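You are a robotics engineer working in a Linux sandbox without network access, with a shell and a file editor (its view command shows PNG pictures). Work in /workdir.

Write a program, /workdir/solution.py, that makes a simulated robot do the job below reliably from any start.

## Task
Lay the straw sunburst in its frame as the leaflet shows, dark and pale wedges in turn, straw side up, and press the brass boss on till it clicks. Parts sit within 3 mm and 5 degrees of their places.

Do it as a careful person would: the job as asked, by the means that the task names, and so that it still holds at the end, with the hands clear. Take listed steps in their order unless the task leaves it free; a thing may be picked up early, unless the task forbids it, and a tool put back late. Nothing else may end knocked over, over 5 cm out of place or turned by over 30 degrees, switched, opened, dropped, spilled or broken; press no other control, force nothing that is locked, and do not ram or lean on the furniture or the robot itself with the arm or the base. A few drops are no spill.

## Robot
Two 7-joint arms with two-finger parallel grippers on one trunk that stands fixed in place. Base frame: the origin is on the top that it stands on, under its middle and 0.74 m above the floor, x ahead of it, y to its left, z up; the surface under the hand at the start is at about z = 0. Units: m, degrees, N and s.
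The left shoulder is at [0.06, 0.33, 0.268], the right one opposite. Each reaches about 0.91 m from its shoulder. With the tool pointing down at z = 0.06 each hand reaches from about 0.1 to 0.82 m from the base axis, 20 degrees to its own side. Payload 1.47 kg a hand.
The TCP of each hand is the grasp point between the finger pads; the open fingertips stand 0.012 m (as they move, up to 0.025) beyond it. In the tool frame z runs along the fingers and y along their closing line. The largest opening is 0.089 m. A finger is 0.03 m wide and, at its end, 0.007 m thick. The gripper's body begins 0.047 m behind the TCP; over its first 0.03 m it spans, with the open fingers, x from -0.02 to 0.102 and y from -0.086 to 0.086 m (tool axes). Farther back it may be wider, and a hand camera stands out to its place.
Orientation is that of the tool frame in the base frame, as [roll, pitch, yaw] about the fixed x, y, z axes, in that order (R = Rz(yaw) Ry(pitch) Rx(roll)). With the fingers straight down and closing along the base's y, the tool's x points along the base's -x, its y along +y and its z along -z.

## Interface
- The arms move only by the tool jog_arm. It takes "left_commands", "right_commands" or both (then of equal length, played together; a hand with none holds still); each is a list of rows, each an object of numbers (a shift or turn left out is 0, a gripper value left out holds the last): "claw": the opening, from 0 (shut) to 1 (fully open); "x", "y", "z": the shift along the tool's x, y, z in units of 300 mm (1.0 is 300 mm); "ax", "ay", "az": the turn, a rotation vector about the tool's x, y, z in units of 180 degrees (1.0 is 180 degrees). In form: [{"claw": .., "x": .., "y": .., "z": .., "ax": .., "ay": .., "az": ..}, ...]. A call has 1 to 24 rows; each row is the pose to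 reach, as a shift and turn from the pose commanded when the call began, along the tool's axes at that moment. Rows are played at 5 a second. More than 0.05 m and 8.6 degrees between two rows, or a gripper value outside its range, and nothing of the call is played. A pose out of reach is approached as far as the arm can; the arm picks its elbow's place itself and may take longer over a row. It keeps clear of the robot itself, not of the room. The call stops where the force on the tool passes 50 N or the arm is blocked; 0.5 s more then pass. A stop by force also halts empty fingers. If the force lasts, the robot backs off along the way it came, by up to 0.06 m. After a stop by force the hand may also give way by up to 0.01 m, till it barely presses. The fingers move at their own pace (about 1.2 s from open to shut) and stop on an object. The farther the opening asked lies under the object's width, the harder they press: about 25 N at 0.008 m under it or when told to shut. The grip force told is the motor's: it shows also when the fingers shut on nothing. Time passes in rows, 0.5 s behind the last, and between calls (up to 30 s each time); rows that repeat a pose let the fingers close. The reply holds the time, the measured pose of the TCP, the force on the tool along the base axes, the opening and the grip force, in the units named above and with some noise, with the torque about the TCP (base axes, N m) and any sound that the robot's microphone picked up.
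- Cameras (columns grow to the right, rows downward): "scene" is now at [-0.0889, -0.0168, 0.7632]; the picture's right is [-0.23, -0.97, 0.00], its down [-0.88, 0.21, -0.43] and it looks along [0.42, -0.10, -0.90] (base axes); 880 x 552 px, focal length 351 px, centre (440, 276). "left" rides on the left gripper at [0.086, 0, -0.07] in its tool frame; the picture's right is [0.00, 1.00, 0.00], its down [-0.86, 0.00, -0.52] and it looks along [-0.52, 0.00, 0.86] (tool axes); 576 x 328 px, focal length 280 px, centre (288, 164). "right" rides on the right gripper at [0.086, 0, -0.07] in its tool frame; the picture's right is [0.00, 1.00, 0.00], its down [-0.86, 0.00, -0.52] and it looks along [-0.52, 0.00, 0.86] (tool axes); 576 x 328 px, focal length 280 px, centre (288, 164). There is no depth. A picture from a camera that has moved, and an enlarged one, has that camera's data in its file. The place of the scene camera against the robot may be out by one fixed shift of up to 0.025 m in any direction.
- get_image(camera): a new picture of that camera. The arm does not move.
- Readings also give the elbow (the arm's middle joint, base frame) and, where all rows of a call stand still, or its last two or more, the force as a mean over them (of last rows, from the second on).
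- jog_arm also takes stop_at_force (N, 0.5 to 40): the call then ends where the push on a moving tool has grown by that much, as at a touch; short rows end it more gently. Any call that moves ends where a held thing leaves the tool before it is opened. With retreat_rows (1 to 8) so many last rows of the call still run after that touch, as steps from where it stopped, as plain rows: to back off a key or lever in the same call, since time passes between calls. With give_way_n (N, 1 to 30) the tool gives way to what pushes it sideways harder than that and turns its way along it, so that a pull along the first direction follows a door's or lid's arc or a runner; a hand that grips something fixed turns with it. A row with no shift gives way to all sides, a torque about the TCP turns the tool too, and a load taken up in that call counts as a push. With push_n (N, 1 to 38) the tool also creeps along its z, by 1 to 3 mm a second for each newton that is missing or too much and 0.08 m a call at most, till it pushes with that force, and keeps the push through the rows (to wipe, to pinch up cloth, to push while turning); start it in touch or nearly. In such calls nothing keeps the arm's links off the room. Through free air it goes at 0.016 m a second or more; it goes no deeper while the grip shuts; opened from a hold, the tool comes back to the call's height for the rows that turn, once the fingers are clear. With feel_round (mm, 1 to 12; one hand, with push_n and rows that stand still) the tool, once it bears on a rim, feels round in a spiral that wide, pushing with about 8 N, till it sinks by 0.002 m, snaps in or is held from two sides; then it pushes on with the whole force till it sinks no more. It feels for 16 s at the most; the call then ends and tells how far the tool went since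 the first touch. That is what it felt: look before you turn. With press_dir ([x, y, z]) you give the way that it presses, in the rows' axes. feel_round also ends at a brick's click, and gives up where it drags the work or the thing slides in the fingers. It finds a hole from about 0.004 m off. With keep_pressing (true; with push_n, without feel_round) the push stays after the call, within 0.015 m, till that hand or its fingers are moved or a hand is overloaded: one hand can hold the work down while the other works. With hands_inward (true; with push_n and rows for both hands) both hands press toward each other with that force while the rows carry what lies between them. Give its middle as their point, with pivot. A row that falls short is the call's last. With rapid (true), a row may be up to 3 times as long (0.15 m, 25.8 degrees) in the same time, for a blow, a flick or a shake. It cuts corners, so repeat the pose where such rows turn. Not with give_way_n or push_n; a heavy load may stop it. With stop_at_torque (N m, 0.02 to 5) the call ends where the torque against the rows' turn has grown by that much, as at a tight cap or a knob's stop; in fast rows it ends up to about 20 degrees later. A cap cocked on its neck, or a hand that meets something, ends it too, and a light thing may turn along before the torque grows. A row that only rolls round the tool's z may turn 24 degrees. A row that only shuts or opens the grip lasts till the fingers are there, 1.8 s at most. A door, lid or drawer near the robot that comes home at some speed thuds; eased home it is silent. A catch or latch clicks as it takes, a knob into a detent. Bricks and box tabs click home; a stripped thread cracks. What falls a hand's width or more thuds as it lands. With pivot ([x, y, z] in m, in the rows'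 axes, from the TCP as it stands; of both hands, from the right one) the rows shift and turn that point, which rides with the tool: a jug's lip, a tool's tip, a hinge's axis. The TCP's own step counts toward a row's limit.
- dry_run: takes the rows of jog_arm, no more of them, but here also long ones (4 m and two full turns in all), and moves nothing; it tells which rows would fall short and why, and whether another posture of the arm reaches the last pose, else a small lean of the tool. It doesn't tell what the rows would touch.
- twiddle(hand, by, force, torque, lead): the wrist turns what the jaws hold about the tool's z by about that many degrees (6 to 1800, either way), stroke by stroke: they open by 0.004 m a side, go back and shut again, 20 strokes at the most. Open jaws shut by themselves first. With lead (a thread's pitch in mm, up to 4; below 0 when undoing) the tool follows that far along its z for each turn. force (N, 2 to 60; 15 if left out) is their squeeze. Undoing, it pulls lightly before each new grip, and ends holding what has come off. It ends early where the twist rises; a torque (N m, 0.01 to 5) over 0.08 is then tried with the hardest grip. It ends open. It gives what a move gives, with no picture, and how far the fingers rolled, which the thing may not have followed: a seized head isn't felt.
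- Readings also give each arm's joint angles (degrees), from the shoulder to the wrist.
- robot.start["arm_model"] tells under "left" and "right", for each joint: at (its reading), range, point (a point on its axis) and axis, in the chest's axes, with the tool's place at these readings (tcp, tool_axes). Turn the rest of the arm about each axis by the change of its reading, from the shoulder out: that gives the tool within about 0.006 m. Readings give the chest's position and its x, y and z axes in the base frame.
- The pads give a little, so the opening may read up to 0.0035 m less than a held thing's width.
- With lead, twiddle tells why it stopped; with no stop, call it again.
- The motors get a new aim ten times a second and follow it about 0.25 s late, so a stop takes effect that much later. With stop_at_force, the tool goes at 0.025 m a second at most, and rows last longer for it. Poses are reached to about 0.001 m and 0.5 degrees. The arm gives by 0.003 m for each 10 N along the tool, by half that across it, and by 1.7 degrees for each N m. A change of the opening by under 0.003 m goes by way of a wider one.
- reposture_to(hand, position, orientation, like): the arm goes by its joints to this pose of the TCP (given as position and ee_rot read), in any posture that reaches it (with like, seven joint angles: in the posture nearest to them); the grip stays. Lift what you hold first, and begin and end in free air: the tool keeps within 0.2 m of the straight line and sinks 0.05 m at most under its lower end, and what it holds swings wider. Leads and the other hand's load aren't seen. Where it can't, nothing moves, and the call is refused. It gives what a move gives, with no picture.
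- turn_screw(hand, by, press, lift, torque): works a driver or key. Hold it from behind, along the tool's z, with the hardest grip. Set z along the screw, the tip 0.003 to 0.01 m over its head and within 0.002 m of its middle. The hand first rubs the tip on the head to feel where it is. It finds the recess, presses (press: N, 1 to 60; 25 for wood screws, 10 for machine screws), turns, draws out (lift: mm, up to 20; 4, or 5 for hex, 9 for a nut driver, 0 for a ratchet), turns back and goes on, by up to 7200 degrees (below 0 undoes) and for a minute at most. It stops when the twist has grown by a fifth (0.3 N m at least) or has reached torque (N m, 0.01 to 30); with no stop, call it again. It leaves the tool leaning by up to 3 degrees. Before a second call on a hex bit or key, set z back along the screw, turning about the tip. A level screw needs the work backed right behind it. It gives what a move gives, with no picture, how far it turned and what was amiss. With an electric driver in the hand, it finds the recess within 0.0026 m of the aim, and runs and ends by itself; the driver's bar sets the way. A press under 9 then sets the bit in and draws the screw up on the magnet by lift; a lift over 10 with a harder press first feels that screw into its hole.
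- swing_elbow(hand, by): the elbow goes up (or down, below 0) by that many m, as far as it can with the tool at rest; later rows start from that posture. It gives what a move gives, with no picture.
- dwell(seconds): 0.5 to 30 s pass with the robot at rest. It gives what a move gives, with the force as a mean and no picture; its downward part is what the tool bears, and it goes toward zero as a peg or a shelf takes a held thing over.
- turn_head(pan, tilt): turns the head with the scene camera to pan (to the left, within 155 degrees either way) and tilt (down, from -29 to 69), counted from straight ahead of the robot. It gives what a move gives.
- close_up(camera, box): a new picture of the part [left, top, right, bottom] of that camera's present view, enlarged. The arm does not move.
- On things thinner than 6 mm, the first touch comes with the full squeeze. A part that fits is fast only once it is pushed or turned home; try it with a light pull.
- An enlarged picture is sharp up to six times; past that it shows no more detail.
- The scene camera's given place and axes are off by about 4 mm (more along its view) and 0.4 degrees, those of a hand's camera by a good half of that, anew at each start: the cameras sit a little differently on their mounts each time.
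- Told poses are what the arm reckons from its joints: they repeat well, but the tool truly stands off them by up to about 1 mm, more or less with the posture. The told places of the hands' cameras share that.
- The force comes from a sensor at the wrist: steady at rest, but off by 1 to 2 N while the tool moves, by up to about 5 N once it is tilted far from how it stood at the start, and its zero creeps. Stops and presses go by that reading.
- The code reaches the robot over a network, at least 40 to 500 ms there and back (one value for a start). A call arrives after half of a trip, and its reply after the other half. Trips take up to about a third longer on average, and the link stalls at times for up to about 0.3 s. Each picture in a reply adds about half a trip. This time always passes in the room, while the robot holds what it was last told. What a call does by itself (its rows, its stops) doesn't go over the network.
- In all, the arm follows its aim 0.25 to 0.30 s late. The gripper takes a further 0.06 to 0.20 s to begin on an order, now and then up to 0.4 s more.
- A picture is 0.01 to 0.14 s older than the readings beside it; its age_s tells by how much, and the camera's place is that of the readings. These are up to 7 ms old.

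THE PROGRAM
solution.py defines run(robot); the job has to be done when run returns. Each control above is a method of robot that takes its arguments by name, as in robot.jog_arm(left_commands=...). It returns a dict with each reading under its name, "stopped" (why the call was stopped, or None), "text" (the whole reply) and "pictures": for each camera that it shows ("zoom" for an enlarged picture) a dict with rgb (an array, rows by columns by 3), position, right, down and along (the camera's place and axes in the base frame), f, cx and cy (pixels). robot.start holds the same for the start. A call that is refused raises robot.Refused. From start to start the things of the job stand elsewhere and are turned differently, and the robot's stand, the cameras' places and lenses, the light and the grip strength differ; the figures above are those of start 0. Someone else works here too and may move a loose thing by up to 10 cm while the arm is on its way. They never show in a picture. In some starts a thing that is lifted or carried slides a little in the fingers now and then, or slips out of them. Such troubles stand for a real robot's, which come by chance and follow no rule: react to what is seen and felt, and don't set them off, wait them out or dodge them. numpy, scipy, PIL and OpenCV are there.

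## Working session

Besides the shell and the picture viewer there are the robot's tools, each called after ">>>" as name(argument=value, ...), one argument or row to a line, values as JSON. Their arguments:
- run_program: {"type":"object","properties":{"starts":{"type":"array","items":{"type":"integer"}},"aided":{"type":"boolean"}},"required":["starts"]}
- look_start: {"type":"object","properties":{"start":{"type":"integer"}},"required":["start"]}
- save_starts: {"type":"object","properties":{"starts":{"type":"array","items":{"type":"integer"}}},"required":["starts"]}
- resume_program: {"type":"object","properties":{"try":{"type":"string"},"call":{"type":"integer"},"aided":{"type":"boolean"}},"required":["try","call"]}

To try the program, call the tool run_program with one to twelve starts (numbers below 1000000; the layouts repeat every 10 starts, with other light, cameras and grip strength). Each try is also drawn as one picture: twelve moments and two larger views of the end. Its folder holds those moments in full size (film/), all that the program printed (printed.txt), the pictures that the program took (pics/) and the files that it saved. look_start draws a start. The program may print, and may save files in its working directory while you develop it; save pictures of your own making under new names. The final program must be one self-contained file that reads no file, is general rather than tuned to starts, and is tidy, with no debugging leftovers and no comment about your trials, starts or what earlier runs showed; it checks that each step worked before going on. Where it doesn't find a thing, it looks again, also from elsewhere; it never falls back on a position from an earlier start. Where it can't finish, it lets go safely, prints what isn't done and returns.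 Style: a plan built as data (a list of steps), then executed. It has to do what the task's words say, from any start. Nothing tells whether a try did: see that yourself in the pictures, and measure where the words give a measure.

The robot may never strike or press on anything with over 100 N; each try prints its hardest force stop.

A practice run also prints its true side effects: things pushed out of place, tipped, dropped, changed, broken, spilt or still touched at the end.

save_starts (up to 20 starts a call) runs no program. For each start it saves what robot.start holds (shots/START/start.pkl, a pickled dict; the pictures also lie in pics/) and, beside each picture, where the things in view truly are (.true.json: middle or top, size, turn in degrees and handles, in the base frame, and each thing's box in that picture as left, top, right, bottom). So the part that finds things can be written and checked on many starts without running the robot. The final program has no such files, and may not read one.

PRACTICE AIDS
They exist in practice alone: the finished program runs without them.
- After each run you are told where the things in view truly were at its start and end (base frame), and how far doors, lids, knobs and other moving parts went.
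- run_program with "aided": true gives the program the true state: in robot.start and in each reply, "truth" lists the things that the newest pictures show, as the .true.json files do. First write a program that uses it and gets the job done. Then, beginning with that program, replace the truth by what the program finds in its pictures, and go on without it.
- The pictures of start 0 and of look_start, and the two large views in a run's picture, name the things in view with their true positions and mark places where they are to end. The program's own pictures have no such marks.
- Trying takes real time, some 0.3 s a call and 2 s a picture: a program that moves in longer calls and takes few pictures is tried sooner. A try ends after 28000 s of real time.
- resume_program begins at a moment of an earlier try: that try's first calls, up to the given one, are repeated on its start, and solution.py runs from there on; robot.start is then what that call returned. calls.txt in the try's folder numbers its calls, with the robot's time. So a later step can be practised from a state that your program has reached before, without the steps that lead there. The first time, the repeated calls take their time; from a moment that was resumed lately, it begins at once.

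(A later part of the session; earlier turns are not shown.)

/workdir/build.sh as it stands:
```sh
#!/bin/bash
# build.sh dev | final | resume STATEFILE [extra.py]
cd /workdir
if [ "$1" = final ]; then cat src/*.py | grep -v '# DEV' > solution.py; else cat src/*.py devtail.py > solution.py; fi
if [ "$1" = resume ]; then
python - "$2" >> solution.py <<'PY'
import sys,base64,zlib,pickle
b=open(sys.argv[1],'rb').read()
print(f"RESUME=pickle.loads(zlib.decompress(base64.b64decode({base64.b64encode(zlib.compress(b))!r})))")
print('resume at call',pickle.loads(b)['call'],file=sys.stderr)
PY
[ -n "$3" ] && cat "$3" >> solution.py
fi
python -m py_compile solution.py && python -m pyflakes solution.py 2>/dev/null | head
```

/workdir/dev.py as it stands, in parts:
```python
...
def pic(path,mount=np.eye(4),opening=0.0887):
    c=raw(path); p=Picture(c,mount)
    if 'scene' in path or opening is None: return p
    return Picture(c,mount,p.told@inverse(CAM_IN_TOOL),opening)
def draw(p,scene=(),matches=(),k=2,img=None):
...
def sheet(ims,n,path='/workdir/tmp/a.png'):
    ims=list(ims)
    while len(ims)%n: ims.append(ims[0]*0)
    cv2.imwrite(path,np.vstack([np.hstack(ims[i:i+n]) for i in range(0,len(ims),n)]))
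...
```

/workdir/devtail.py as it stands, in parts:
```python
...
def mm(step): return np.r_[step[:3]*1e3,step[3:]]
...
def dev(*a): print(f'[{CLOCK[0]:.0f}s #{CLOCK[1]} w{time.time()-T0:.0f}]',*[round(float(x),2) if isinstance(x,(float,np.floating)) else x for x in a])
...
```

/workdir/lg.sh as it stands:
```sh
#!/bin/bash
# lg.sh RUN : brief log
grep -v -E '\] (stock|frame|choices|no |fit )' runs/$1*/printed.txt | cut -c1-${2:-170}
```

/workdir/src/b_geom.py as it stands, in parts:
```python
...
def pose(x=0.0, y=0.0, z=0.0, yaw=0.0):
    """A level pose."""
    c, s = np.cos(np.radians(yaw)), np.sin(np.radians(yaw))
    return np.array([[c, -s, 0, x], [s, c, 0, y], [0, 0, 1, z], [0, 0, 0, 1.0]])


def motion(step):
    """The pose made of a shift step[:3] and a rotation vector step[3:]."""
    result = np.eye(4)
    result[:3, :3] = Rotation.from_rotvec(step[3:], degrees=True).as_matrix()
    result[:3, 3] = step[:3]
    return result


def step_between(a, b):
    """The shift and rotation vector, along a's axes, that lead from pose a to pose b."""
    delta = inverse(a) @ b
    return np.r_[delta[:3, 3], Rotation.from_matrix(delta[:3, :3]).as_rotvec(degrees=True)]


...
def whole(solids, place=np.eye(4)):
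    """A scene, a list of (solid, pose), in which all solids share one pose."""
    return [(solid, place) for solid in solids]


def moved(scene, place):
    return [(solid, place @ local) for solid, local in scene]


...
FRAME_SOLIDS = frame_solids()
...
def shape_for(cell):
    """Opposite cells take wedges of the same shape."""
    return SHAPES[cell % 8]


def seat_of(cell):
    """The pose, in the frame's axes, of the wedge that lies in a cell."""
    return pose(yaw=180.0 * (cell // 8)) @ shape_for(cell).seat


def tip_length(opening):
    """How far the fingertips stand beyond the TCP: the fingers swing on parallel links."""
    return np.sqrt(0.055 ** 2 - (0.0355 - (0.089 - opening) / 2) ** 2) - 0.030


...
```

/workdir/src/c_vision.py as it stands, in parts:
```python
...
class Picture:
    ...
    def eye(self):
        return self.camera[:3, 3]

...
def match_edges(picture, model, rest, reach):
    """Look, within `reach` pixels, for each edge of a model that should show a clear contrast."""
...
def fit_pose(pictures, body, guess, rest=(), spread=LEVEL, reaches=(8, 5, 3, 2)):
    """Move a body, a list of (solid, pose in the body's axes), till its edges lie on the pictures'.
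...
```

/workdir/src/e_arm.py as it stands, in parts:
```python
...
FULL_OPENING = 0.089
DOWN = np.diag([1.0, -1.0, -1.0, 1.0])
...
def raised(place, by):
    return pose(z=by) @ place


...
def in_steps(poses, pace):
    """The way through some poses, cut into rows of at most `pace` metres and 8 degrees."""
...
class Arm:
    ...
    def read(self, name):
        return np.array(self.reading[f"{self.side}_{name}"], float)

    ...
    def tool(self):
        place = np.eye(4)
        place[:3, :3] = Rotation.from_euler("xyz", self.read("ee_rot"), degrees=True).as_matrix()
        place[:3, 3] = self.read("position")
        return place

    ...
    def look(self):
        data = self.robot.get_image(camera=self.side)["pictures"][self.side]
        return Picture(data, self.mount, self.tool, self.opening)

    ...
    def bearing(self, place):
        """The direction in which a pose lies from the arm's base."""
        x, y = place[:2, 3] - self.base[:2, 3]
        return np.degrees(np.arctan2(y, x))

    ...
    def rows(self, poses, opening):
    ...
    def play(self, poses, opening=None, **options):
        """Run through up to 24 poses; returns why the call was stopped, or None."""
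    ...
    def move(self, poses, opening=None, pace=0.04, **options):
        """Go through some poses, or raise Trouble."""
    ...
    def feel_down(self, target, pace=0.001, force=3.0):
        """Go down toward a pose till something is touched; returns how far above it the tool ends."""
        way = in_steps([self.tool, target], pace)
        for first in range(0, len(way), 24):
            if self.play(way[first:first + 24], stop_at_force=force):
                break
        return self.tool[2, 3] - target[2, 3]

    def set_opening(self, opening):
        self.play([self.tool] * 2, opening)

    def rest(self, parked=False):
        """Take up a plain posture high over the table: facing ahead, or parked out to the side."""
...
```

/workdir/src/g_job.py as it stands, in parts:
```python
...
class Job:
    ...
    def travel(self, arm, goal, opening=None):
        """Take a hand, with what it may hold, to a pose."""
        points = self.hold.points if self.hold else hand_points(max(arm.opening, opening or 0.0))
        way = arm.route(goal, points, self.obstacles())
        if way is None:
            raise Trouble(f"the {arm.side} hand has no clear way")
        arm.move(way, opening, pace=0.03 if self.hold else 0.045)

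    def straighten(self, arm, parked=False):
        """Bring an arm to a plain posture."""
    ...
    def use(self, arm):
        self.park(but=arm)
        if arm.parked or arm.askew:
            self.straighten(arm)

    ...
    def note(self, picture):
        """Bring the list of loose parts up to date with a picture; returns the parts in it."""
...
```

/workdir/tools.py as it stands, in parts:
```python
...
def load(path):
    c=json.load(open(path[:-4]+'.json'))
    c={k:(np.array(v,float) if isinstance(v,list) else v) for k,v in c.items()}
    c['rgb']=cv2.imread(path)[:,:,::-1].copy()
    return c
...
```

>>> run_program(
  starts=[1,2,3],
  aided=true,
)

```text
start 1: the program ran to its end; ended at 250 s after 107 calls; force stops 0; side effects: none; picture: runs/015_start1/film.png
truly, at the start (base frame, m): thin dark wedge middle [0.406, 0.158, 0.005], turned 82.0 degrees; thick pale wedge middle [0.533, -0.636, 0.009], turned 38.0 degrees; thin dark wedge middle [0.493, -0.49, 0.005], turned -1.0 degrees; thick pale wedge middle [0.461, -0.024, 0.009], turned -55.0 degrees; thin dark wedge middle [0.248, -0.535, 0.005], turned -153.0 degrees; thick pale wedge middle [0.352, 0.03, 0.009], turned 31.0 degrees; thin dark wedge middle [0.448, 0.274, 0.005], turned -5.0 degrees; thick pale wedge middle [0.41, -0.413, 0.009], turned 0.0 degrees; thin dark wedge middle [0.103, -0.198, 0.005], turned -149.0 degrees; thick pale wedge middle [0.533, 0.179, 0.009], turned 164.0 degrees; thin dark wedge middle [0.129, -0.055, 0.005], turned -133.0 degrees; thick pale wedge middle [0.219, -0.347, 0.009], turned -170.0 degrees; thin dark wedge middle [0.385, 0.393, 0.005], turned 104.0 degrees; thick pale wedge middle [0.374, -0.612, 0.009], turned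 0.0 degrees; thin dark wedge middle [0.391, -0.336, 0.005], turned 34.0 degrees; thick pale wedge middle [0.198, 0.33, 0.009], turned -120.0 degrees
truly, at the end (base frame, m): thin dark wedge middle [0.406, 0.158, 0.005], turned 82.0 degrees; thick pale wedge middle [0.533, -0.636, 0.009], turned 38.0 degrees; thin dark wedge middle [0.493, -0.49, 0.005], turned -1.0 degrees; thick pale wedge middle [0.461, -0.024, 0.009], turned -55.0 degrees; thin dark wedge middle [0.356, -0.175, 0.014], turned -30.0 degrees; thick pale wedge middle [0.352, 0.03, 0.009], turned 31.0 degrees; thin dark wedge middle [0.356, -0.105, 0.014], turned 30.0 degrees; thick pale wedge middle [0.41, -0.413, 0.009], turned 0.0 degrees; thin dark wedge middle [0.103, -0.198, 0.005], turned -149.0 degrees; thick pale wedge middle [0.533, 0.179, 0.009], turned 164.0 degrees; thin dark wedge middle [0.129, -0.055, 0.005], turned -133.0 degrees; thick pale wedge middle [0.219, -0.347, 0.009], turned -170.0 degrees; thin dark wedge middle [0.385, 0.393, 0.005], turned 104.0 degrees; thick pale wedge middle [0.374, -0.612, 0.009], turned 0.0 degrees; thin dark wedge middle [0.391, -0.336, 0.005], turned 34.0 degrees; thick pale wedge middle [0.198, 0.33, 0.009], turned -120.0 degrees
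-61,0,-132;1.9)
[203s #97 w295] part dark wedge 7 [ 355.5  -174.5     0.      0.      0.    -29.25] 1.57
[203s #97 w296] choices right False 0
[203s #97 w296] choices left False 0
[203s #97 w300] choices right True 0
[203s #97 w304] choices left True 0
The wedge for cell 15: no hand can get at it.
[213s #99 w315] stock 16 found 2(468,-29,0,-55;2.6) 7(356,-174,0,-29;1.6) 6(211,-350,0,-170;2.0) 0(349,49,0,180;4.1) 1(117,-63,0,-131;1.9)
[213s #99 w315] part dark wedge 7 [ 355.5  -174.5     0.      0.      0.    -29.25] 1.57
[213s #99 w315] choices right False 0
[213s #99 w315] choices left False 0
[213s #99 w319] choices right True 0
[213s #99 w323] choices left True 0
The wedge for cell 15: no hand can get at it.
[223s #101 w333] stock 16 found 2(468,-29,0,-55;2.4) 7(356,-174,0,-30;1.6) 6(211,-350,0,-170;2.0) 0(347,50,0,32;3.9) 1(110,-68,0,-130;1.9)
[223s #101 w333] part dark wedge 7 [ 355.5  -174.5     0.      0.      0.    -29.25] 1.57
[223s #101 w333] choices right False 0
[223s #101 w333] choices left False 0
[223s #101 w336] choices right True 0
[223s #101 w340] choices left True 0
The wedge for cell 15: no hand can get at it.
[233s #103 w349] stock 16 found 2(468,-29,0,-55;2.2) 7(356,-174,0,-29;1.7) 6(211,-350,0,-170;2.0) 0(347,48,0,35;4.2) 1(110,-70,0,-129;1.9)
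[233s #103 w349] part dark wedge 7 [ 355.5  -174.5     0.      0.      0.    -29.25] 1.57
[233s #103 w349] choices right False 0
[233s #103 w349] choices left False 0
[233s #103 w353] choices right True 0
[233s #103 w356] choices left True 0
The wedge for cell 15: no hand can get at it.
[243s #105 w366] stock 16 found 2(469,-30,0,-54;2.4) 7(356,-174,0,-30;1.6) 6(211,-350,0,-170;2.0) 0(347,50,0,32;3.9) 1(110,-71,0,-128;1.9)
[250s #107 w373] time {'jog_arm': 212, 'n_jog_arm': 64, 'reposture_to': 36, 'n_reposture_to': 10, 'turn_head': 1, 'n_turn_head': 1, 'get_image': 43, 'n_get_image': 28, 'dry_run': 4, 'n_dry_run': 4} cpu 77 wall start 15:10:59
Stopped: all attempts failed. Not done: lay the dark wedge of cell 15; lay the dark wedge of cell 13; lay the dark wedge of cell 11; lay the dark wedge of cell 7; lay the dark wedge of cell 9; lay the dark wedge of cell 3; lay the dark wedge of cell 5; lay the pale wedge of cell 2; lay the pale wedge of cell 0; lay the pale wedge of cell 14; lay the pale wedge of cell 12; lay the pale wedge of cell 4; lay the pale wedge of cell 6; lay the pale wedge of cell 8; lay the pale wedge of cell 10; put the boss on; press the boss till it clicks; clear the hands.

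start 2: the program ran to its end; ended at 1109 s after 686 calls; force stops 0; side effects: none; picture: runs/015_start2/film.png
truly, at the start (base frame, m): thin dark wedge middle [0.23, 0.275, 0.005], turned 107.0 degrees; thick pale wedge middle [0.331, -0.641, 0.009], turned 62.0 degrees; thin dark wedge middle [0.447, -0.58, 0.005], turned 93.0 degrees; thick pale wedge middle [0.484, 0.014, 0.009], turned -39.0 degrees; thin dark wedge middle [0.556, -0.577, 0.005], turned 105.0 degrees; thick pale wedge middle [0.196, -0.21, 0.009], turned -70.0 degrees; thin dark wedge middle [0.532, 0.232, 0.005], turned -166.0 degrees; thick pale wedge middle [0.352, -0.385, 0.009], turned -26.0 degrees; thin dark wedge middle [0.505, -0.379, 0.005], turned 52.0 degrees; thick pale wedge middle [0.586, 0.131, 0.009], turned 174.0 degrees; thin dark wedge middle [0.244, 0.114, 0.005], turned -103.0 degrees; thick pale wedge middle [0.289, -0.531, 0.009], turned -7.0 degrees; thin dark wedge middle [0.553, 0.336, 0.005], turned -150.0 degrees; thick pale wedge middle [0.467, -0.707, 0.009], turned 70.0 degrees; thin dark wedge middle [0.232, -0.393, 0.005], turned 62.0 degrees; thick pale wedge middle [0.37, 0.226, 0.009], turned -75.0 degrees
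truly, at the end (base frame, m): thin dark wedge middle [0.315, -0.269, 0.014], turned -113.0 degrees; thick pale wedge middle [0.331, -0.641, 0.009], turned 62.0 degrees; thin dark wedge middle [0.315, -0.111, 0.014], turned 113.0 degrees; thick pale wedge middle [0.484, 0.014, 0.009], turned -39.0 degrees; thin dark wedge middle [0.294, -0.155, 0.014], turned 151.0 degrees; thick pale wedge middle [0.196, -0.21, 0.009], turned -70.0 degrees; thin dark wedge middle [0.407, -0.155, 0.014], turned 30.0 degrees; thick pale wedge middle [0.352, -0.385, 0.009], turned -26.0 degrees; thin dark wedge middle [0.385, -0.111, 0.014], turned 67.0 degrees; thick pale wedge middle [0.35, -0.266, 0.018], turned -90.0 degrees; thin dark wedge middle [0.386, -0.27, 0.014], turned -67.0 degrees; thick pale wedge middle [0.405, -0.258, 0.018], turned -50.0 degrees; thin dark wedge middle [0.407, -0.226, 0.014], turned -29.0 degrees; thick pale wedge middle [0.403, -0.19, 0.018], turned 0.0 degrees; thin dark wedge middle [0.294, -0.225, 0.014], turned -150.0 degrees; thick pale wedge middle [0.404, -0.123, 0.018], turned 50.0 degrees
,0,-70;1.5)
[1060s #656 w1250] part pale wedge 4 [ 336.23 -627.97   -0.      0.     -0.     62.34] 0.5
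[1060s #656 w1250] choices right False 24
[1060s #657 w1251] chosen 0.0 (0, 0) grip [-15.     0.   -35.77] open 12.0 twist -111.5
[1064s #659 w1254] stock 7 found 4(337,-628,0,63;0.7)
[1064s #659 w1254] fit 1.0 134 [-0.09  0.24 -0.   -0.    0.   -0.13]
[1064s #659 w1254] fit 1.0 134 [-0.09 -0.35 -0.   -0.    0.    0.03]
[1064s #659 w1254] choices right False 24
[1069s #662 w1257] chosen 0.0 (0, 0) grip [-15.     0.   -35.77] open 12.0 twist -111.52
[1073s #664 w1260] stock 7 found 4(337,-628,0,63;0.7)
[1073s #664 w1260] fit 1.0 133 [-0.52  0.43 -0.    0.    0.   -0.13]
[1073s #664 w1260] fit 1.0 133 [ 0.01  0.41 -0.    0.    0.   -0.01]
[1073s #664 w1260] choices right False 24
[1078s #667 w1264] chosen 0.0 (0, 0) grip [-15.     0.   -35.77] open 12.0 twist -111.54
[1080s #669 w1266] stock 7 found 4(337,-628,0,63;0.6)
[1080s #669 w1266] fit 1.0 134 [-0.2   0.29 -0.   -0.    0.   -0.11]
[1080s #669 w1266] fit 1.0 134 [ 0.32 -0.13 -0.   -0.    0.    0.03]
[1080s #669 w1266] choices right False 24
[1086s #672 w1270] chosen 0.0 (0, 0) grip [-15.     0.   -35.77] open 12.0 twist -111.52
[1089s #674 w1273] stock 7 found 4(337,-628,0,63;0.6)
[1089s #674 w1273] fit 1.0 133 [ 0.06  0.52 -0.   -0.    0.   -0.2 ]
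[1089s #674 w1273] fit 1.0 133 [-0.19  0.   -0.   -0.    0.   -0.1 ]
[1089s #674 w1273] choices right False 24
[1095s #677 w1277] chosen 0.0 (0, 0) grip [-15.     0.   -35.77] open 12.0 twist -111.45
[1098s #679 w1280] stock 7 found 4(337,-628,0,63;0.7)
[1098s #679 w1280] fit 1.0 134 [ 0.3   0.34 -0.   -0.   -0.   -0.18]
[1098s #679 w1280] fit 1.0 134 [ 0.24 -0.18 -0.   -0.   -0.    0.02]
[1098s #679 w1280] choices right False 24
[1102s #682 w1283] chosen 0.0 (0, 0) grip [-15.     0.   -35.77] open 12.0 twist -111.42
The wedge for cell 4: it doesn't keep its place.
[1104s #684 w1286] stock 7 found 2(357,-388,0,-26;2.2) 4(336,-627,0,62;1.2) 0(196,-215,0,-69;1.5) boss(-143,-55,0,-1;5.6) boss(-86,-77,0,-3;5.5)
[1108s #686 w1290] time {'jog_arm': 954, 'n_jog_arm': 423, 'reposture_to': 94, 'n_reposture_to': 58, 'turn_head': 1, 'n_turn_head': 1, 'get_image': 137, 'n_get_image': 122, 'dry_run': 49, 'n_dry_run': 82} cpu 57 wall start 15:11:01
Stopped: all attempts failed. Not done: lay the pale wedge of cell 4; lay the pale wedge of cell 6; lay the pale wedge of cell 8; lay the pale wedge of cell 10; put the boss on; press the boss till it clicks; clear the hands.

start 3: the program ran to its end; ended at 149 s after 97 calls; force stops 0; side effects: none; picture: runs/015_start3/film.png
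truly, at the start (base frame, m): thin dark wedge middle [0.185, 0.167, 0.005], turned 22.0 degrees; thick pale wedge middle [0.242, -0.4, 0.009], turned -58.0 degrees; thin dark wedge middle [0.604, -0.549, 0.005], turned 68.0 degrees; thick pale wedge middle [0.508, -0.109, 0.009], turned 79.0 degrees; thick pale wedge middle [0.087, -0.102, 0.009], turned -72.0 degrees; thin dark wedge middle [0.414, 0.333, 0.005], turned -34.0 degrees; thick pale wedge middle [0.332, -0.601, 0.009], turned -123.0 degrees; thin dark wedge middle [0.443, -0.427, 0.005], turned 173.0 degrees; thick pale wedge middle [0.467, 0.202, 0.009], turned -168.0 degrees; thin dark wedge middle [0.215, 0.345, 0.005], turned -15.0 degrees; thick pale wedge middle [0.336, -0.443, 0.009], turned 82.0 degrees; thin dark wedge middle [0.51, 0.092, 0.005], turned 13.0 degrees; thick pale wedge middle [0.423, -0.597, 0.009], turned 91.0 degrees; thin dark wedge middle [0.132, -0.209, 0.005], turned -48.0 degrees; thick pale wedge middle [0.224, 0.022, 0.009], turned 163.0 degrees; brass boss middle [0.488, -0.247, 0.009], turned -58.0 degrees
truly, at the end (base frame, m): thin dark wedge middle [0.185, 0.167, 0.005], turned 22.0 degrees; thick pale wedge middle [0.242, -0.4, 0.009], turned -58.0 degrees; thin dark wedge middle [0.604, -0.549, 0.005], turned 68.0 degrees; thick pale wedge middle [0.508, -0.109, 0.009], turned 79.0 degrees; thin dark wedge middle [0.11, -0.571, 0.005], turned 92.0 degrees; thick pale wedge middle [0.087, -0.102, 0.009], turned -72.0 degrees; thin dark wedge middle [0.414, 0.333, 0.005], turned -34.0 degrees; thick pale wedge middle [0.332, -0.601, 0.009], turned -123.0 degrees; thin dark wedge middle [0.443, -0.427, 0.005], turned 173.0 degrees; thick pale wedge middle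 [0.467, 0.202, 0.009], turned -168.0 degrees; thin dark wedge middle [0.215, 0.345, 0.005], turned -15.0 degrees; thick pale wedge middle [0.336, -0.443, 0.009], turned 82.0 degrees; thin dark wedge middle [0.51, 0.092, 0.005], turned 13.0 degrees; thick pale wedge middle [0.423, -0.597, 0.009], turned 91.0 degrees; thin dark wedge middle [0.154, -0.212, 0.005], turned -78.0 degrees; thick pale wedge middle [0.224, 0.022, 0.009], turned 163.0 degrees
#85 w197] stock 17 found 1(154,-216,0,-78;0.7) 4(249,-413,0,-57;0.9) 6(338,-435,0,82;3.5) 7(109,-566,0,93;2.1) 2(329,-608,0,-121;2.2) 0(426,-593,0,91;3.5)
[133s #85 w197] part dark wedge 1 [ 153.5 -216.     0.     0.     0.   -78. ] 0.65
[133s #85 w197] choices right False 0
[133s #85 w197] choices left False 0
[133s #85 w197] choices right True 30
[133s #86 w198] chosen 3.5 (180, 16) grip [-21.82   1.86 -29.73] open 12.0 twist -44.88
[135s #88 w201] stock 17 found 1(154,-215,0,-78;0.7) 4(242,-392,0,98;3.7) 1(440,-430,0,-30;3.6) 1(618,-529,0,74;2.3) 0(326,-645,0,-65;4.4)
[135s #88 w201] fit 0.64 96 [ 0.13  0.1  -0.   -0.    0.   -0.24]
[135s #88 w201] fit 0.64 96 [-0.34  0.34 -0.   -0.    0.   -0.24]
The wedge for cell 1: it isn't where it was.
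[137s #90 w204] stock 17 found 1(154,-216,0,-78;0.6) 4(249,-414,0,-58;0.9) 6(338,-437,0,82;3.5) 7(109,-566,0,92;2.1) 2(329,-612,0,-120;2.5) 0(427,-594,0,91;3.5)
[137s #90 w204] part dark wedge 1 [ 153.79 -216.25    0.      0.      0.    -78.25] 0.57
[137s #90 w204] choices right False 0
[137s #90 w204] choices left False 0
[137s #90 w204] choices right True 30
[137s #91 w205] chosen 3.5 (180, 16) grip [-21.82   1.86 -29.73] open 12.0 twist -44.79
[140s #93 w208] stock 17 found 1(154,-216,0,-78;0.6) 6(237,-406,0,-62;3.0) 7(447,-433,0,176;3.4) 1(618,-527,0,74;2.4) 0(327,-650,0,-64;4.3)
[140s #93 w208] fit 0.64 96 [-0.05  0.06 -0.    0.    0.   -0.31]
[140s #93 w208] fit 0.64 96 [-0.35 -0.18 -0.    0.    0.    0.18]
The wedge for cell 1: it isn't where it was.
[141s #95 w211] stock 17 found 1(154,-216,0,-78;0.6) 4(249,-413,0,-58;0.9) 2(335,-435,0,82;3.4) 7(109,-566,0,92;2.0) 2(329,-609,0,-121;2.7) 0(426,-594,0,90;3.5)
[149s #97 w218] time {'jog_arm': 120, 'n_jog_arm': 50, 'reposture_to': 29, 'n_reposture_to': 8, 'turn_head': 1, 'n_turn_head': 1, 'get_image': 35, 'n_get_image': 28, 'dry_run': 11, 'n_dry_run': 10} cpu 23 wall start 15:11:00
Stopped: all attempts failed. Not done: lay the dark wedge of cell 1; lay the dark wedge of cell 15; lay the dark wedge of cell 13; lay the dark wedge of cell 11; lay the dark wedge of cell 7; lay the dark wedge of cell 9; lay the dark wedge of cell 3; lay the dark wedge of cell 5; lay the pale wedge of cell 2; lay the pale wedge of cell 0; lay the pale wedge of cell 14; lay the pale wedge of cell 12; lay the pale wedge of cell 4; lay the pale wedge of cell 6; lay the pale wedge of cell 8; lay the pale wedge of cell 10; put the boss on; press the boss till it clicks; clear the hands.
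```

```bash
cd /workdir; echo == 1; cut -c1-200 runs/015_start1/printed.txt | awk '/===== 15/,0' | head -40; echo == 2; ./lg.sh 015_start2 170 | grep -v -E " (held|gripped|down) " | head -90
```

```text
== 1
[125s #62 w175] ===== 15
[125s #62 w175] part dark wedge 7 [ 244.5  -534.5     0.     -0.     -0.   -153.25] 2.04
[125s #62 w175] choices right False 18
[136s #66 w187] chosen 0.0 (0, 0) grip [-15.    -1.86 -29.26] open 12.0 twist 108.12
[141s #68 w194] stock 16 found 7(246,-536,0,-153;0.5) 6(207,-348,0,-171;2.5) 0(380,-611,0,0;1.1) 2(538,-638,0,-162;4.5) 0(413,-408,0,10;4.7)
[141s #68 w194] fit 1.0 105 [ 0.96 -0.08 -0.   -0.   -0.   -0.06]
[141s #68 w194] fit 1.0 105 [ 0.22  2.51 -0.   -0.   -0.   -0.06]
[141s #68 w194] choices right False 18
[141s #69 w195] chosen 0.0 (0, 0) grip [-15.    -1.86 -29.26] open 12.0 twist 107.98
[151s #75 w203] gripped 28.33 28.3 [-0.5   0.27  0.16 -0.3  -0.1   0.09] [-49.8  -8.3   5.  166.5   2.3  22.1 106.5]
[156s #78 w214] held 0.88 123 [-0.81 -0.22 -0.02 -0.03  1.44 -0.82] tilt 1.14 op 28.3
[156s #78 w214] frame 0.78 741 [ 0.21 -0.3   0.43 -0.01  0.03  0.01]
[162s #83 w224] held 0.8 107 [ 0.33  0.26 -0.26 -0.01 -1.04  0.29] tilt 1.0 op 28.3
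[162s #83 w224] frame 0.7 564 [ 0.12 -0.06  0.02 -0.02  0.02  0.04]
[167s #85 w231] down -0.4 [ 0.02 -0.08  0.4  -0.01 -0.1   0.01] [  5.9  -2.7  24.4 157.6   1.9  25.   58. ]
[171s #89 w237] frame 0.75 1006 [-0.16 -0.47 -0.08  0.03  0.06  0.06]
[171s #89 w237] seated 15 0.63 57 [-0.9   0.28 -0.    0.   -0.    0.2 ]
The wedge for cell 15: it doesn't lie in its cell.
[173s #91 w241] stock 16 found 2(469,-30,0,-54;2.5) 7(356,-174,0,-29;1.6) 6(211,-349,0,-170;2.1) 0(347,49,0,31;4.0) 1(110,-70,0,-129;2.0)
[173s #91 w241] part dark wedge 7 [ 355.5  -174.5     0.      0.      0.    -29.25] 1.57
[173s #91 w241] choices right False 0
[173s #91 w241] choices left False 0
[173s #91 w245] choices right True 0
[173s #91 w249] choices left True 0
The wedge for cell 15: no hand can get at it.
[183s #93 w260] stock 16 found 2(469,-29,0,-54;2.4) 7(356,-174,0,-30;1.6) 6(211,-350,0,-170;2.0) 0(347,48,0,32;4.1) 1(110,-71,0,-128;1.9)
[183s #93 w260] part dark wedge 7 [ 355.5  -174.5     0.      0.      0.    -29.25] 1.57
[183s #93 w260] choices right False 0
[183s #93 w260] choices left False 0
[183s #93 w264] choices right True 0
[183s #93 w267] choices left True 0
The wedge for cell 15: no hand can get at it.
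[193s #95 w277] stock 16 found 2(468,-29,0,-55;2.4) 7(356,-174,0,-30;1.6) 6(211,-350,0,-170;2.0) 0(347,49,0,32;4.0) 1(116,-64,0,-130;1.9)
[193s #95 w277] part dark wedge 7 [ 355.5  -174.5     0.      0.      0.    -29.25] 1.57
[193s #95 w277] choices right False 0
[193s #95 w277] choices left False 0
[193s #95 w281] choices right True 0
[193s #95 w285] choices left True 0
The wedge for cell 15: no hand can get at it.
[203s #97 w295] stock 16 found 2(468,-28,0,-54;2.4) 7(356,-174,0,-29;1.6) 6(211,-350,0,-170;2.0) 0(347,50,0,30;4.0) 1(119,-61,0,-132;1.9)
== 2
[45s #18 w57] calibrated left 0.79 4616 [ 350.72 -189.87    0.      0.     -0.     -0.04] [ 1.54 -0.98  0.3   0.03 -0.04 -0.05]
[72s #29 w92] calibrated right 0.83 4933 [ 349.27 -189.91    0.      0.     -0.     -0.15] [ 0.6   0.39 -0.7   0.03  0.11  0.04]
[82s #35 w112] ===== 1
[82s #35 w112] part dark wedge 1 [ 530.26  229.47    0.     -0.     -0.   -165.  ] 1.81
[89s #37 w117] chosen 0.93 (0, 0) grip [-15.     1.86 -29.26] open 12.0 twist 153.91
[95s #41 w127] chosen 0.99 (0, 0) grip [-15.     1.86 -29.26] open 12.0 twist 154.79
[132s #64 w183] seated 1 0.78 70 [ 0.01 -0.23 -0.   -0.   -0.   -0.03]
[132s #64 w183] ===== 15
[132s #64 w183] part dark wedge 7 [ 552.    334.5     0.     -0.     -0.   -149.75] 0.74
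[132s #65 w184] chosen 0.73 (0, 0) grip [-15.    -1.86 -29.26] open 12.0 twist 150.93
[139s #69 w193] chosen 0.76 (0, 0) grip [-15.    -1.86 -29.26] open 12.0 twist 151.38
[171s #88 w239] seated 15 0.71 65 [ 0.25 -0.16 -0.    0.   -0.    0.5 ]
[171s #88 w239] ===== 13
[171s #88 w239] part dark wedge 5 [ 243.09  103.12    0.     -0.     -0.   -103.25] 1.59
[183s #92 w252] chosen 1.5 (180, 0) grip [-15.     1.28 -28.99] open 12.0 twist -9.2
[187s #95 w258] chosen 1.5 (180, 0) grip [-15.     1.28 -28.99] open 12.0 twist -8.66
[218s #115 w303] seated 13 0.89 143 [-0.62  0.34  0.   -0.   -0.   -0.15]
[218s #115 w303] ===== 11
[218s #115 w303] part dark wedge 3 [229.   283.75   0.     0.     0.   107.  ] 1.59
[229s #119 w315]   dry: left hand would fall short: row 7, 8 (row 7: joint 1 at its end (1 is at the shoulder); short by 0.13 m and 56.0 degrees; another 
[229s #120 w316]   dry: left hand would fall short: row 7, 8 (row 7: joint 1 at its end (1 is at the shoulder); short by 0.126 m and 55.0 degrees; another
[229s #121 w317] chosen 6.32 (180, 0) grip [-31.    -1.28 -29.32] open 12.0 twist 49.65
[232s #124 w322] chosen 6.86 (180, 0) grip [-35.    -1.28 -29.37] open 12.0 twist 48.43
The wedge for cell 11: it has slid too far in the fingers.
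[253s #135 w346] aside [240.    40.     0.     0.     0.    61.73] 36.21
[272s #143 w371] part dark wedge 3 [242.75  45.5    0.     0.     0.    61.75] 0.57
[283s #147 w382] chosen 0.0 (0, 0) grip [-15.    -1.28 -28.99] open 12.0 twist 2.59
[286s #150 w387] chosen 0.0 (0, 0) grip [-15.    -1.28 -28.99] open 12.0 twist 2.72
[318s #169 w429] seated 11 0.97 121 [-0.56  0.24 -0.   -0.   -0.    0.26]
[318s #169 w429] ===== 7
[318s #169 w429] part dark wedge 7 [ 556.25 -572.25    0.      0.      0.    104.5 ] 2.01
[318s #170 w430] chosen 0.0 (0, 0) grip [-15.    -1.86 -29.26] open 12.0 twist -131.82
[326s #174 w440] chosen 0.0 (0, 0) grip [-15.    -1.86 -29.26] open 12.0 twist -132.27
[363s #200 w488] seated 7 0.98 88 [-0.13  0.32 -0.    0.   -0.    0.38]
[363s #200 w488] ===== 9
[363s #200 w488] part dark wedge 1 [ 233.75 -387.4     0.      0.      0.     62.5 ] 1.97
[363s #201 w491] chosen 3.0 (-15, 16) grip [ -7.33  -0.55 -29.6 ] open 12.0 twist -68.06
[369s #204 w500] chosen 3.0 (-15, 16) grip [ -7.33  -0.55 -29.6 ] open 12.0 twist -68.71
[381s #211 w511] aside [ 220.   -600.      0.     -0.     -0.    -59.38] 37.07
[395s #216 w530] part dark wedge 1 [ 221.27 -600.42    0.      0.      0.    -59.16] 3.0
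[395s #217 w531] chosen 0.0 (0, 0) grip [-15.     1.86 -26.56] open 12.0 twist -0.42
[398s #220 w536] chosen 0.0 (0, 0) grip [-15.     1.86 -26.56] open 12.0 twist -5.06
[409s #227 w549] aside [ 200.   -600.      0.     -0.     -0.   -122.63] 34.91
[423s #232 w565] part dark wedge 1 [ 200.25 -600.62    0.     -0.     -0.   -122.4 ] 3.0
[423s #233 w566] chosen 4.26 (180, 0) grip [ -3.     1.86 -28.93] open 12.0 twist -119.92
[429s #237 w576] chosen 4.26 (180, 0) grip [ -3.     1.86 -28.93] open 12.0 twist -120.02
[442s #246 w589] fallen [ 206.93 -587.21   42.2    -0.      0.   -122.38]
[444s #249 w593] part dark wedge 1 [ 189.25 -624.      0.     -0.     -0.   -125.5 ] 1.39
[444s #250 w593] chosen 6.26 (180, 0) grip [ -3.     1.86 -28.93] open 12.0 twist -120.51
[446s #253 w597] chosen 6.26 (180, 0) grip [ -3.     1.86 -28.93] open 12.0 twist -121.21
[498s #288 w674] seated 9 0.77 80 [-1.33 -0.04  0.    0.   -0.    0.82]
[498s #288 w674] ===== 3
[498s #288 w674] part dark wedge 3 [ 510.47 -371.24    0.      0.      0.     51.  ] 2.04
[498s #289 w675] chosen 0.0 (0, 0) grip [-15.    -1.28 -28.99] open 12.0 twist -57.75
[502s #292 w681] chosen 0.0 (0, 0) grip [-15.    -1.28 -28.99] open 12.0 twist -58.15
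[530s #310 w720] seated 3 1.0 125 [-0.27 -0.23 -0.   -0.   -0.    0.15]
[530s #310 w720] ===== 5
[530s #310 w720] part dark wedge 5 [ 448.75 -566.75    0.      0.      0.     93.  ] 1.78
[530s #311 w721] chosen 0.0 (0, 0) grip [-15.     1.28 -28.99] open 12.0 twist -125.79
[534s #314 w727] chosen 0.0 (0, 0) grip [-15.     1.28 -28.99] open 12.0 twist -125.97
[571s #339 w776] seated 5 1.0 125 [-0.32  0.2  -0.    0.   -0.    0.28]
[571s #339 w776] ===== 2
[571s #339 w776] part pale wedge 2 [372.5  216.5    0.     0.     0.   -74.75] 1.48
[580s #343 w784] chosen 0.0 (0, 0) grip [-15.     1.5  -36.49] open 12.0 twist 56.8
[583s #346 w789] chosen 0.0 (0, 0) grip [-15.     1.5  -36.49] open 12.0 twist 57.52
[616s #368 w827] seated 2 1.0 38 [-0.4   0.02  0.    0.   -0.    0.17]
[616s #368 w827] ===== 0
[616s #368 w827] part pale wedge 0 [ 470.22 -700.45    0.      0.      0.     69.75] 1.21
[626s #372 w837] chosen 0.02 (0, 0) grip [-15.    -0.   -35.96] open 12.0 twist -113.28
[629s #375 w842] chosen 0.02 (0, 0) grip [-15.    -0.   -35.96] open 12.0 twist -113.58
[672s #405 w897] seated 0 1.0 56 [-0.09  0.15  0.   -0.    0.   -0.09]
[672s #405 w897] ===== 14
[672s #405 w897] part pale wedge 6 [ 293.25 -531.      0.      0.      0.     -7.25] 1.22
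[672s #406 w898] chosen 0.0 (0, 0) grip [-15.    -1.5  -36.49] open 12.0 twist -34.9
[676s #409 w904] chosen 0.0 (0, 0) grip [-15.    -1.5  -36.49] open 12.0 twist -34.7
[708s #431 w941] seated 14 1.0 31 [ 0.3  -0.01 -0.   -0.    0.    0.  ]
[708s #431 w941] ===== 12
[708s #431 w941] part pale wedge 4 [571.75 133.75   0.     0.     0.   173.75] 0.74
[708s #432 w942] chosen 0.0 (0, 0) grip [-15.     0.   -35.77] open 12.0 twist -132.47
[717s #436 w952] chosen 0.0 (0, 0) grip [-15.     0.   -35.77] open 12.0 twist -132.57
[758s #460 w995] seated 12 1.0 107 [ 0.17  0.05 -0.    0.   -0.   -0.32]
[758s #460 w995] ===== 4
[758s #460 w995] part pale wedge 4 [ 336.  -629.     0.     0.     0.    62.5] 0.79
[758s #461 w995] chosen 0.0 (0, 0) grip [-15.     0.   -35.77] open 12.0 twist -111.77
[768s #466 w1004] chosen 0.0 (0, 0) grip [-15.     0.   -35.77] open 12.0 twist -111.46
[776s #471 w1011] chosen 0.0 (0, 0) grip [-15.     0.   -35.77] open 12.0 twist -111.5
[783s #476 w1016] chosen 0.0 (0, 0) grip [-15.     0.   -35.77] open 12.0 twist -111.45
[790s #481 w1022] chosen 0.0 (0, 0) grip [-15.     0.   -35.77] open 12.0 twist -111.47
[797s #486 w1028] chosen 0.0 (0, 0) grip [-15.     0.   -35.77] open 12.0 twist -111.45
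The wedge for cell 4: it doesn't keep its place.
```

```bash
cd /workdir; cut -c1-210 runs/015_start3/printed.txt | head -40; ls runs/015_start3/pics/*.png | tr '\n' ' '
```

```text
[41s #18 w54] calibrated left 0.85 4798 [ 348.9  -190.98   -0.     -0.      0.      0.01] [ 0.09  0.63 -1.94  0.24 -0.06 -0.  ]
[67s #29 w89] calibrated right 0.87 5171 [ 349.55 -190.13   -0.     -0.      0.      0.06] [ 1.3   2.17 -0.38 -0.11 -0.06 -0.  ]
[76s #33 w101] stock 14 found 5(609,-537,0,69;2.1) 7(512,94,0,13;2.1) 6(508,-103,0,78;3.7) 4(452,198,0,-167;3.4) 3(428,-425,0,174;2.2) 1(414,330,0,-35;2.1) 0(330,-428,0,-125;3.9) 5(227,340,0,-15;2.0) 2(219,24,0
[76s #34 w105] stock 17 found 2(328,-605,0,-123;1.6) 5(609,-539,0,68;3.4) 0(423,-591,0,91;1.4) 7(108,-567,0,92;1.8) 3(422,-425,0,173;3.6) 4(249,-413,0,-58;1.7) 1(137,-219,0,-49;2.9)
[76s #35 w107] stock 17 found 5(237,330,0,-15;2.7) 7(204,162,0,23;2.1)
[76s #35 w107] ===== 1
[76s #35 w107] part dark wedge 1 [ 133.75 -212.25    0.      0.      0.    -47.5 ] 1.25
[76s #35 w107] choices right False 0
[76s #35 w107] choices left False 0
[76s #35 w107] choices right True 30
[82s #37 w113] chosen 5.62 (150, 16) grip [-17.5   -6.77 -28.51] open 12.0 twist -38.86
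[88s #40 w123] stock 17 found 1(133,-213,0,-47;0.7) 4(248,-411,0,-56;3.4) 1(618,-528,0,74;4.0) 2(330,-608,0,-123;4.3)
[88s #40 w123] fit 0.94 124 [-0.88  0.69  0.   -0.   -0.   -0.14]
[88s #40 w123] fit 0.94 124 [-0.48 -0.36  0.   -0.   -0.    0.11]
[88s #40 w124] choices right True 30
[88s #41 w125] chosen 5.64 (150, 16) grip [-17.5   -6.77 -28.51] open 12.0 twist -38.74
[96s #47 w134] gripped 43.67 18.8 [ 0.84  0.19 -5.02 -0.14 -0.2   0.2 ] [ 56.9 -31.7  24.5 180.    7.8  44.3 -32.2]
[98s #48 w136]   >> jog_arm stopped in row 4 (right hand): the held thing left the tool; the commanded pose is now the measured one
The wedge for cell 1: the right arm stopped short (stopped in row 4 (right hand): the held thing left the tool; the commanded pose is now the measured one).
[99s #49 w138] fallen [ 133.27 -215.37   19.17    0.08   -0.06  -77.27]
[101s #52 w142] stock 17 found 1(140,-218,0,-69;0.7) 4(250,-414,0,-58;3.5) 7(436,-429,0,174;3.4) 1(617,-528,0,74;3.0) 2(329,-611,0,-119;5.1)
[101s #52 w142] part dark wedge 1 [ 139.75 -217.5     0.      0.      0.    -69.  ] 0.69
[101s #52 w142] choices right False 0
[101s #52 w142] choices left False 0
[101s #52 w142] choices right True 30
[101s #53 w143] chosen 4.5 (165, 16) grip [-20.44  -4.07 -29.6 ] open 12.0 twist -35.84
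[103s #55 w147] stock 17 found 1(139,-217,0,-69;1.6) 5(422,-430,0,174;2.2) 1(106,-561,0,92;3.0) 1(613,-543,0,67;2.7)
[103s #55 w147] fit 0.92 121 [-0.26  0.81 -0.   -0.    0.    0.06]
[103s #55 w147] fit 0.92 121 [-0.99  0.29 -0.   -0.    0.    0.06]
[103s #55 w147] choices right True 30
[103s #56 w148] chosen 4.5 (165, 16) grip [-20.44  -4.07 -29.6 ] open 12.0 twist -35.67
[110s #60 w155] gripped 30.95 16.8 [ 1.22  0.58 -5.86  0.34  0.    0.15] [ 52.9 -30.2  22.3 178.8   6.6  44.5 -30.3]
[111s #61 w158]   >> jog_arm stopped in row 3 (right hand): the held thing left the tool; the commanded pose is now the measured one
The wedge for cell 1: the right arm stopped short (stopped in row 3 (right hand): the held thing left the tool; the commanded pose is now the measured one).
[112s #62 w159] fallen [ 140.79 -218.14   12.56   -0.31    0.28  -84.11]
[115s #65 w164] stock 17 found 1(153,-216,0,-79;0.7) 6(236,-405,0,-63;3.0) 0(366,-415,0,147;4.4) 5(420,-429,0,173;2.6) 3(618,-532,0,70;3.2) 7(109,-564,0,92;2.0)
[115s #65 w164] part dark wedge 1 [ 153.48 -215.95    0.      0.      0.    -78.5 ] 0.68
[115s #65 w164] choices right False 0
[115s #65 w164] choices left False 0
[115s #65 w164] choices right True 30
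runs/015_start3/pics/000_left.png runs/015_start3/pics/000_right.png runs/015_start3/pics/000_scene.png runs/015_start3/pics/011_scene.png runs/015_start3/pics/016_left.png runs/015_start3/pics/019_left.png runs/015_start3/pics/021_left.png runs/015_start3/pics/024_left.png runs/015_start3/pics/031_right.png runs/015_start3/pics/033_right.png runs/015_start3/pics/036_right.png runs/015_start3/pics/038_right.png runs/015_start3/pics/043_scene.png runs/015_start3/pics/044_right.png runs/015_start3/pics/045_left.png runs/015_start3/pics/052_right.png runs/015_start3/pics/066_right.png runs/015_start3/pics/070_right.png runs/015_start3/pics/081_right.png runs/015_start3/pics/085_right.png runs/015_start3/pics/087_right.png runs/015_start3/pics/090_right.png runs/015_start3/pics/093_right.png runs/015_start3/pics/096_right.png runs/015_start3/pics/098_right.png runs/015_start3/pics/102_right.png runs/015_start3/pics/104_right.png runs/015_start3/pics/107_right.png runs/015_start3/pics/109_right.png runs/015_start3/pics/113_right.png runs/015_start3/pics/115_right.png 
```

```bash
cd /workdir; ls runs/015_start1/pics/*.png | tail -14 | tr '\n' ' '; ls runs/015_start1; grep calibrated runs/015_start1/printed.txt; cat > t9.py <<'EOF'
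from dev import *
def state(run,i): return pickle.load(open(f'/workdir/runs/{run}/state_{i:02d}.pkl','rb'))
st=state('015_start1',5)
mount,frame,_=st['arms'][0]
fs=sorted(glob.glob('/workdir/runs/015_start1/pics/*right.png'))
print(fs[8:16])
p=pic(fs[12],mount)
body=whole([shape_for(15).solid])
panel=whole(FRAME_SOLIDS)+[(shape_for(c).solid,T) for c,T in st['laid'].items()]
fit=fit_pose([p],body,frame@seat_of(15),moved(panel,frame),(0.003, 0.003, 1e-6, 1e-3, 1e-3, 3.0), (5, 3, 2))
print(fit.support,fit.count)
m=match_edges(p,moved(body,fit.place),moved(panel,frame),2)
a=draw(p,[],[m],k=2)
st=state('015_start3',4); mount,frame,_=st['arms'][0]
p=pic('/workdir/runs/015_start3/pics/113_right.png',mount)
body=whole([shape_for(1).solid])
fit=fit_pose([p],body,pose(.1536,-.216,0,-78.2),[])
print(fit.support,fit.count)
m=match_edges(p,moved(body,fit.place),[],2)
b=draw(p,[],[m],k=2)
sheet([a,b],1)
EOF
python t9.py
```

```text
runs/015_start1/pics/069_left.png runs/015_start1/pics/079_left.png runs/015_start1/pics/087_right.png runs/015_start1/pics/099_right.png runs/015_start1/pics/105_right.png runs/015_start1/pics/112_right.png runs/015_start1/pics/114_right.png runs/015_start1/pics/117_right.png runs/015_start1/pics/119_right.png runs/015_start1/pics/122_right.png runs/015_start1/pics/125_right.png runs/015_start1/pics/127_right.png runs/015_start1/pics/130_right.png runs/015_start1/pics/132_right.png calls.txt
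film
film.png
pics
printed.txt
solution.py
state_00.pkl
state_01.pkl
state_02.pkl
state_03.pkl
state_04.pkl
state_05.pkl
[45s #18 w56] calibrated left 0.79 4578 [ 300.16 -139.63    0.     -0.     -0.      0.2 ] [ 0.41 -0.01  3.44 -0.04 -0.    0.  ]
[74s #29 w94] calibrated right 0.86 4884 [ 299.31 -139.86   -0.      0.     -0.     -0.  ] [ 0.75  2.83 -1.8  -0.13  0.07  0.07]
['/workdir/runs/015_start1/pics/105_right.png', '/workdir/runs/015_start1/pics/112_right.png', '/workdir/runs/015_start1/pics/114_right.png', '/workdir/runs/015_start1/pics/117_right.png', '/workdir/runs/015_start1/pics/119_right.png', '/workdir/runs/015_start1/pics/122_right.png', '/workdir/runs/015_start1/pics/125_right.png', '/workdir/runs/015_start1/pics/127_right.png']
0.4666666666666667 35
0.6442953020134228 96
```

```bash
cd /workdir; sed -i 's/p=pic(fs\[12\],mount)/p=pic(fs[9],mount)/' t9.py; python t9.py | tail -2
```

```text
0.6444444444444445 58
0.6442953020134228 96
```

View /workdir/tmp/a.png

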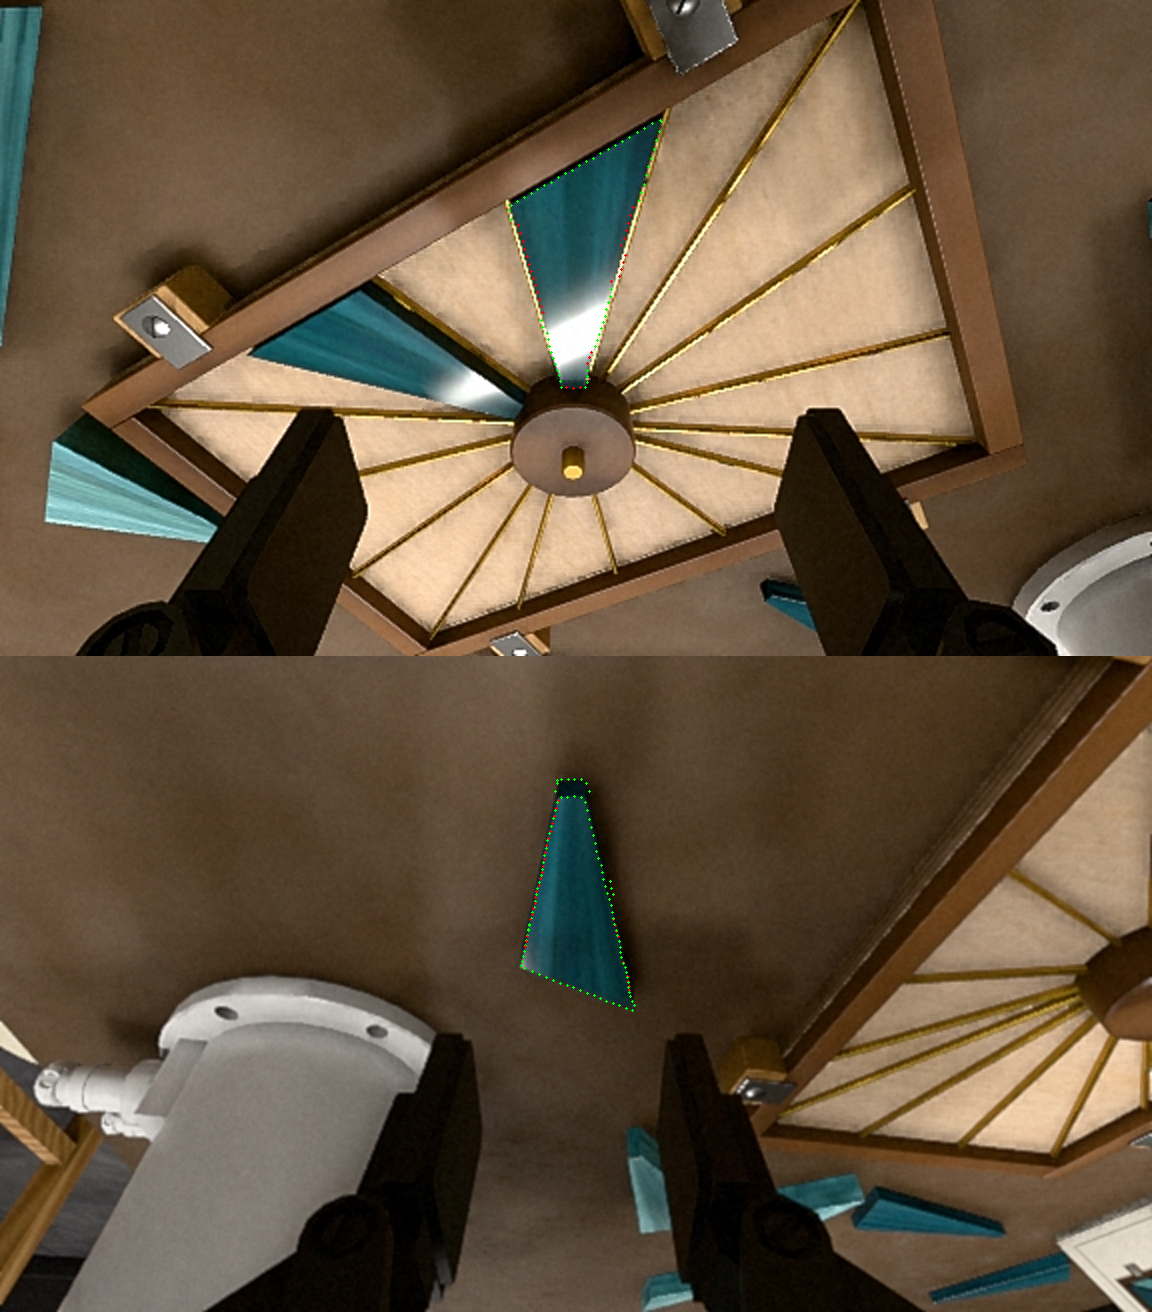

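```bash
cd /workdir; cat > x1.py <<'EOF'
def truth(job):
    o=job.robot.get_image(camera='right')
    print([ (t.get('name'),t.get('middle'),t.get('turn')) for t in o.get('truth',[])][:6] if isinstance(o.get('truth'),list) else o.get('truth'))
def horizontal(P,az,camup):
    z=np.array([np.cos(np.radians(az)),np.sin(np.radians(az)),0]); x=np.array([0,0,1.0 if camup else -1.0])
    T=np.eye(4); T[:3,:3]=np.c_[x,np.cross(z,x),z]; T[:3,3]=P; return T
def dry(arm,poses,op):
    t=arm.robot.dry_run(**arm.rows(poses,op))['text']; return t[:160].replace('\n',' ')
def exp(job):
    R,L=job.arms
    job.use(R)
    for (x,y,lean,to) in ((.132,-.209,24,(0.0,0.05)),(.443,-.427,0,(0.04,0.03))):
        b=R.bearing(pose(x,y))
        T=pose(x,y,.010,b)@motion([0,0,0,0,lean,0])@pose(x=-(.015 if lean else 0),z=tip_length(0))@DOWN
        job.travel(R,raised(T,.05),0.0); R.set_opening(0.0)
        R.move([raised(T,.012)],pace=.01)
        dev('touch',R.feel_down(raised(T,-.004))*1e3-4,R.read('contact_force'))
        way=in_steps([R.tool,pose(*to)@R.tool],.005)
        dev(R.play([R.tool]*3+way,push_n=4),mm(step_between(T,R.tool)),R.read('contact_force'))
        R.move([raised(R.tool,.08)],FULL_OPENING)
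        job.note(R.look())
    job.straighten(R); L.rest()
    P=np.array([.33,.05,.18])
    for name,azR,azL,up in (('anti',90,-90,True),('anti',90,-90,False),('perp',45,-45,True),('perp',45,-45,False)):
      try:
        A=horizontal(P,azR,up)@pose(z=-tip_length(.02)+(.003 if name=='anti' else .006))
        s=1 if up else -1
        job.straighten(R) if name=='x' else None
        way=in_steps([R.tool,A],.04); dev(name,up,'A',dry(R,[R.tool@motion(step_between(R.tool,A)*k/4) for k in (1,2,3,4)],.02))
        R.move([A],.02)
        B0=horizontal(P-(0,0,s*.034),azL,not up)@pose(z=-tip_length(.04)+.002)
        far=B0@pose(z=-.08)
        dev('B',dry(L,[L.tool@motion(step_between(L.tool,far)*k/4) for k in (1,2,3,4)],.05))
        L.move([far],.05)
        dev(R.read('joint angles'),L.read('joint angles'),R.read('elbow'),L.read('elbow'))
        for gap in (0,.004,.01,.02,.03):
            dev(' gap',gap*1e3+4,dry(L,[raised(B0,-s*gap)@pose(z=-d) for d in (.06,.04,.03,.02,.01,0)],.05))
        job.robot.get_image(camera='scene')
        try:
            L.move([B0],pace=.008,stop_at_force=5); dev('met',L.read('contact_force'))
        except Trouble as t: dev(t)
        job.robot.get_image(camera='scene')
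        L.move([far]); R.move([A@pose(z=-.08)])
      except Trouble as t: dev(t)
      L.rest(); R.rest()
PLAN=PLAN[:4]+[('exp',exp)]
EOF
./build.sh resume runs/015_start3/state_04.pkl x1.py
```

```text
resume at call 35
```

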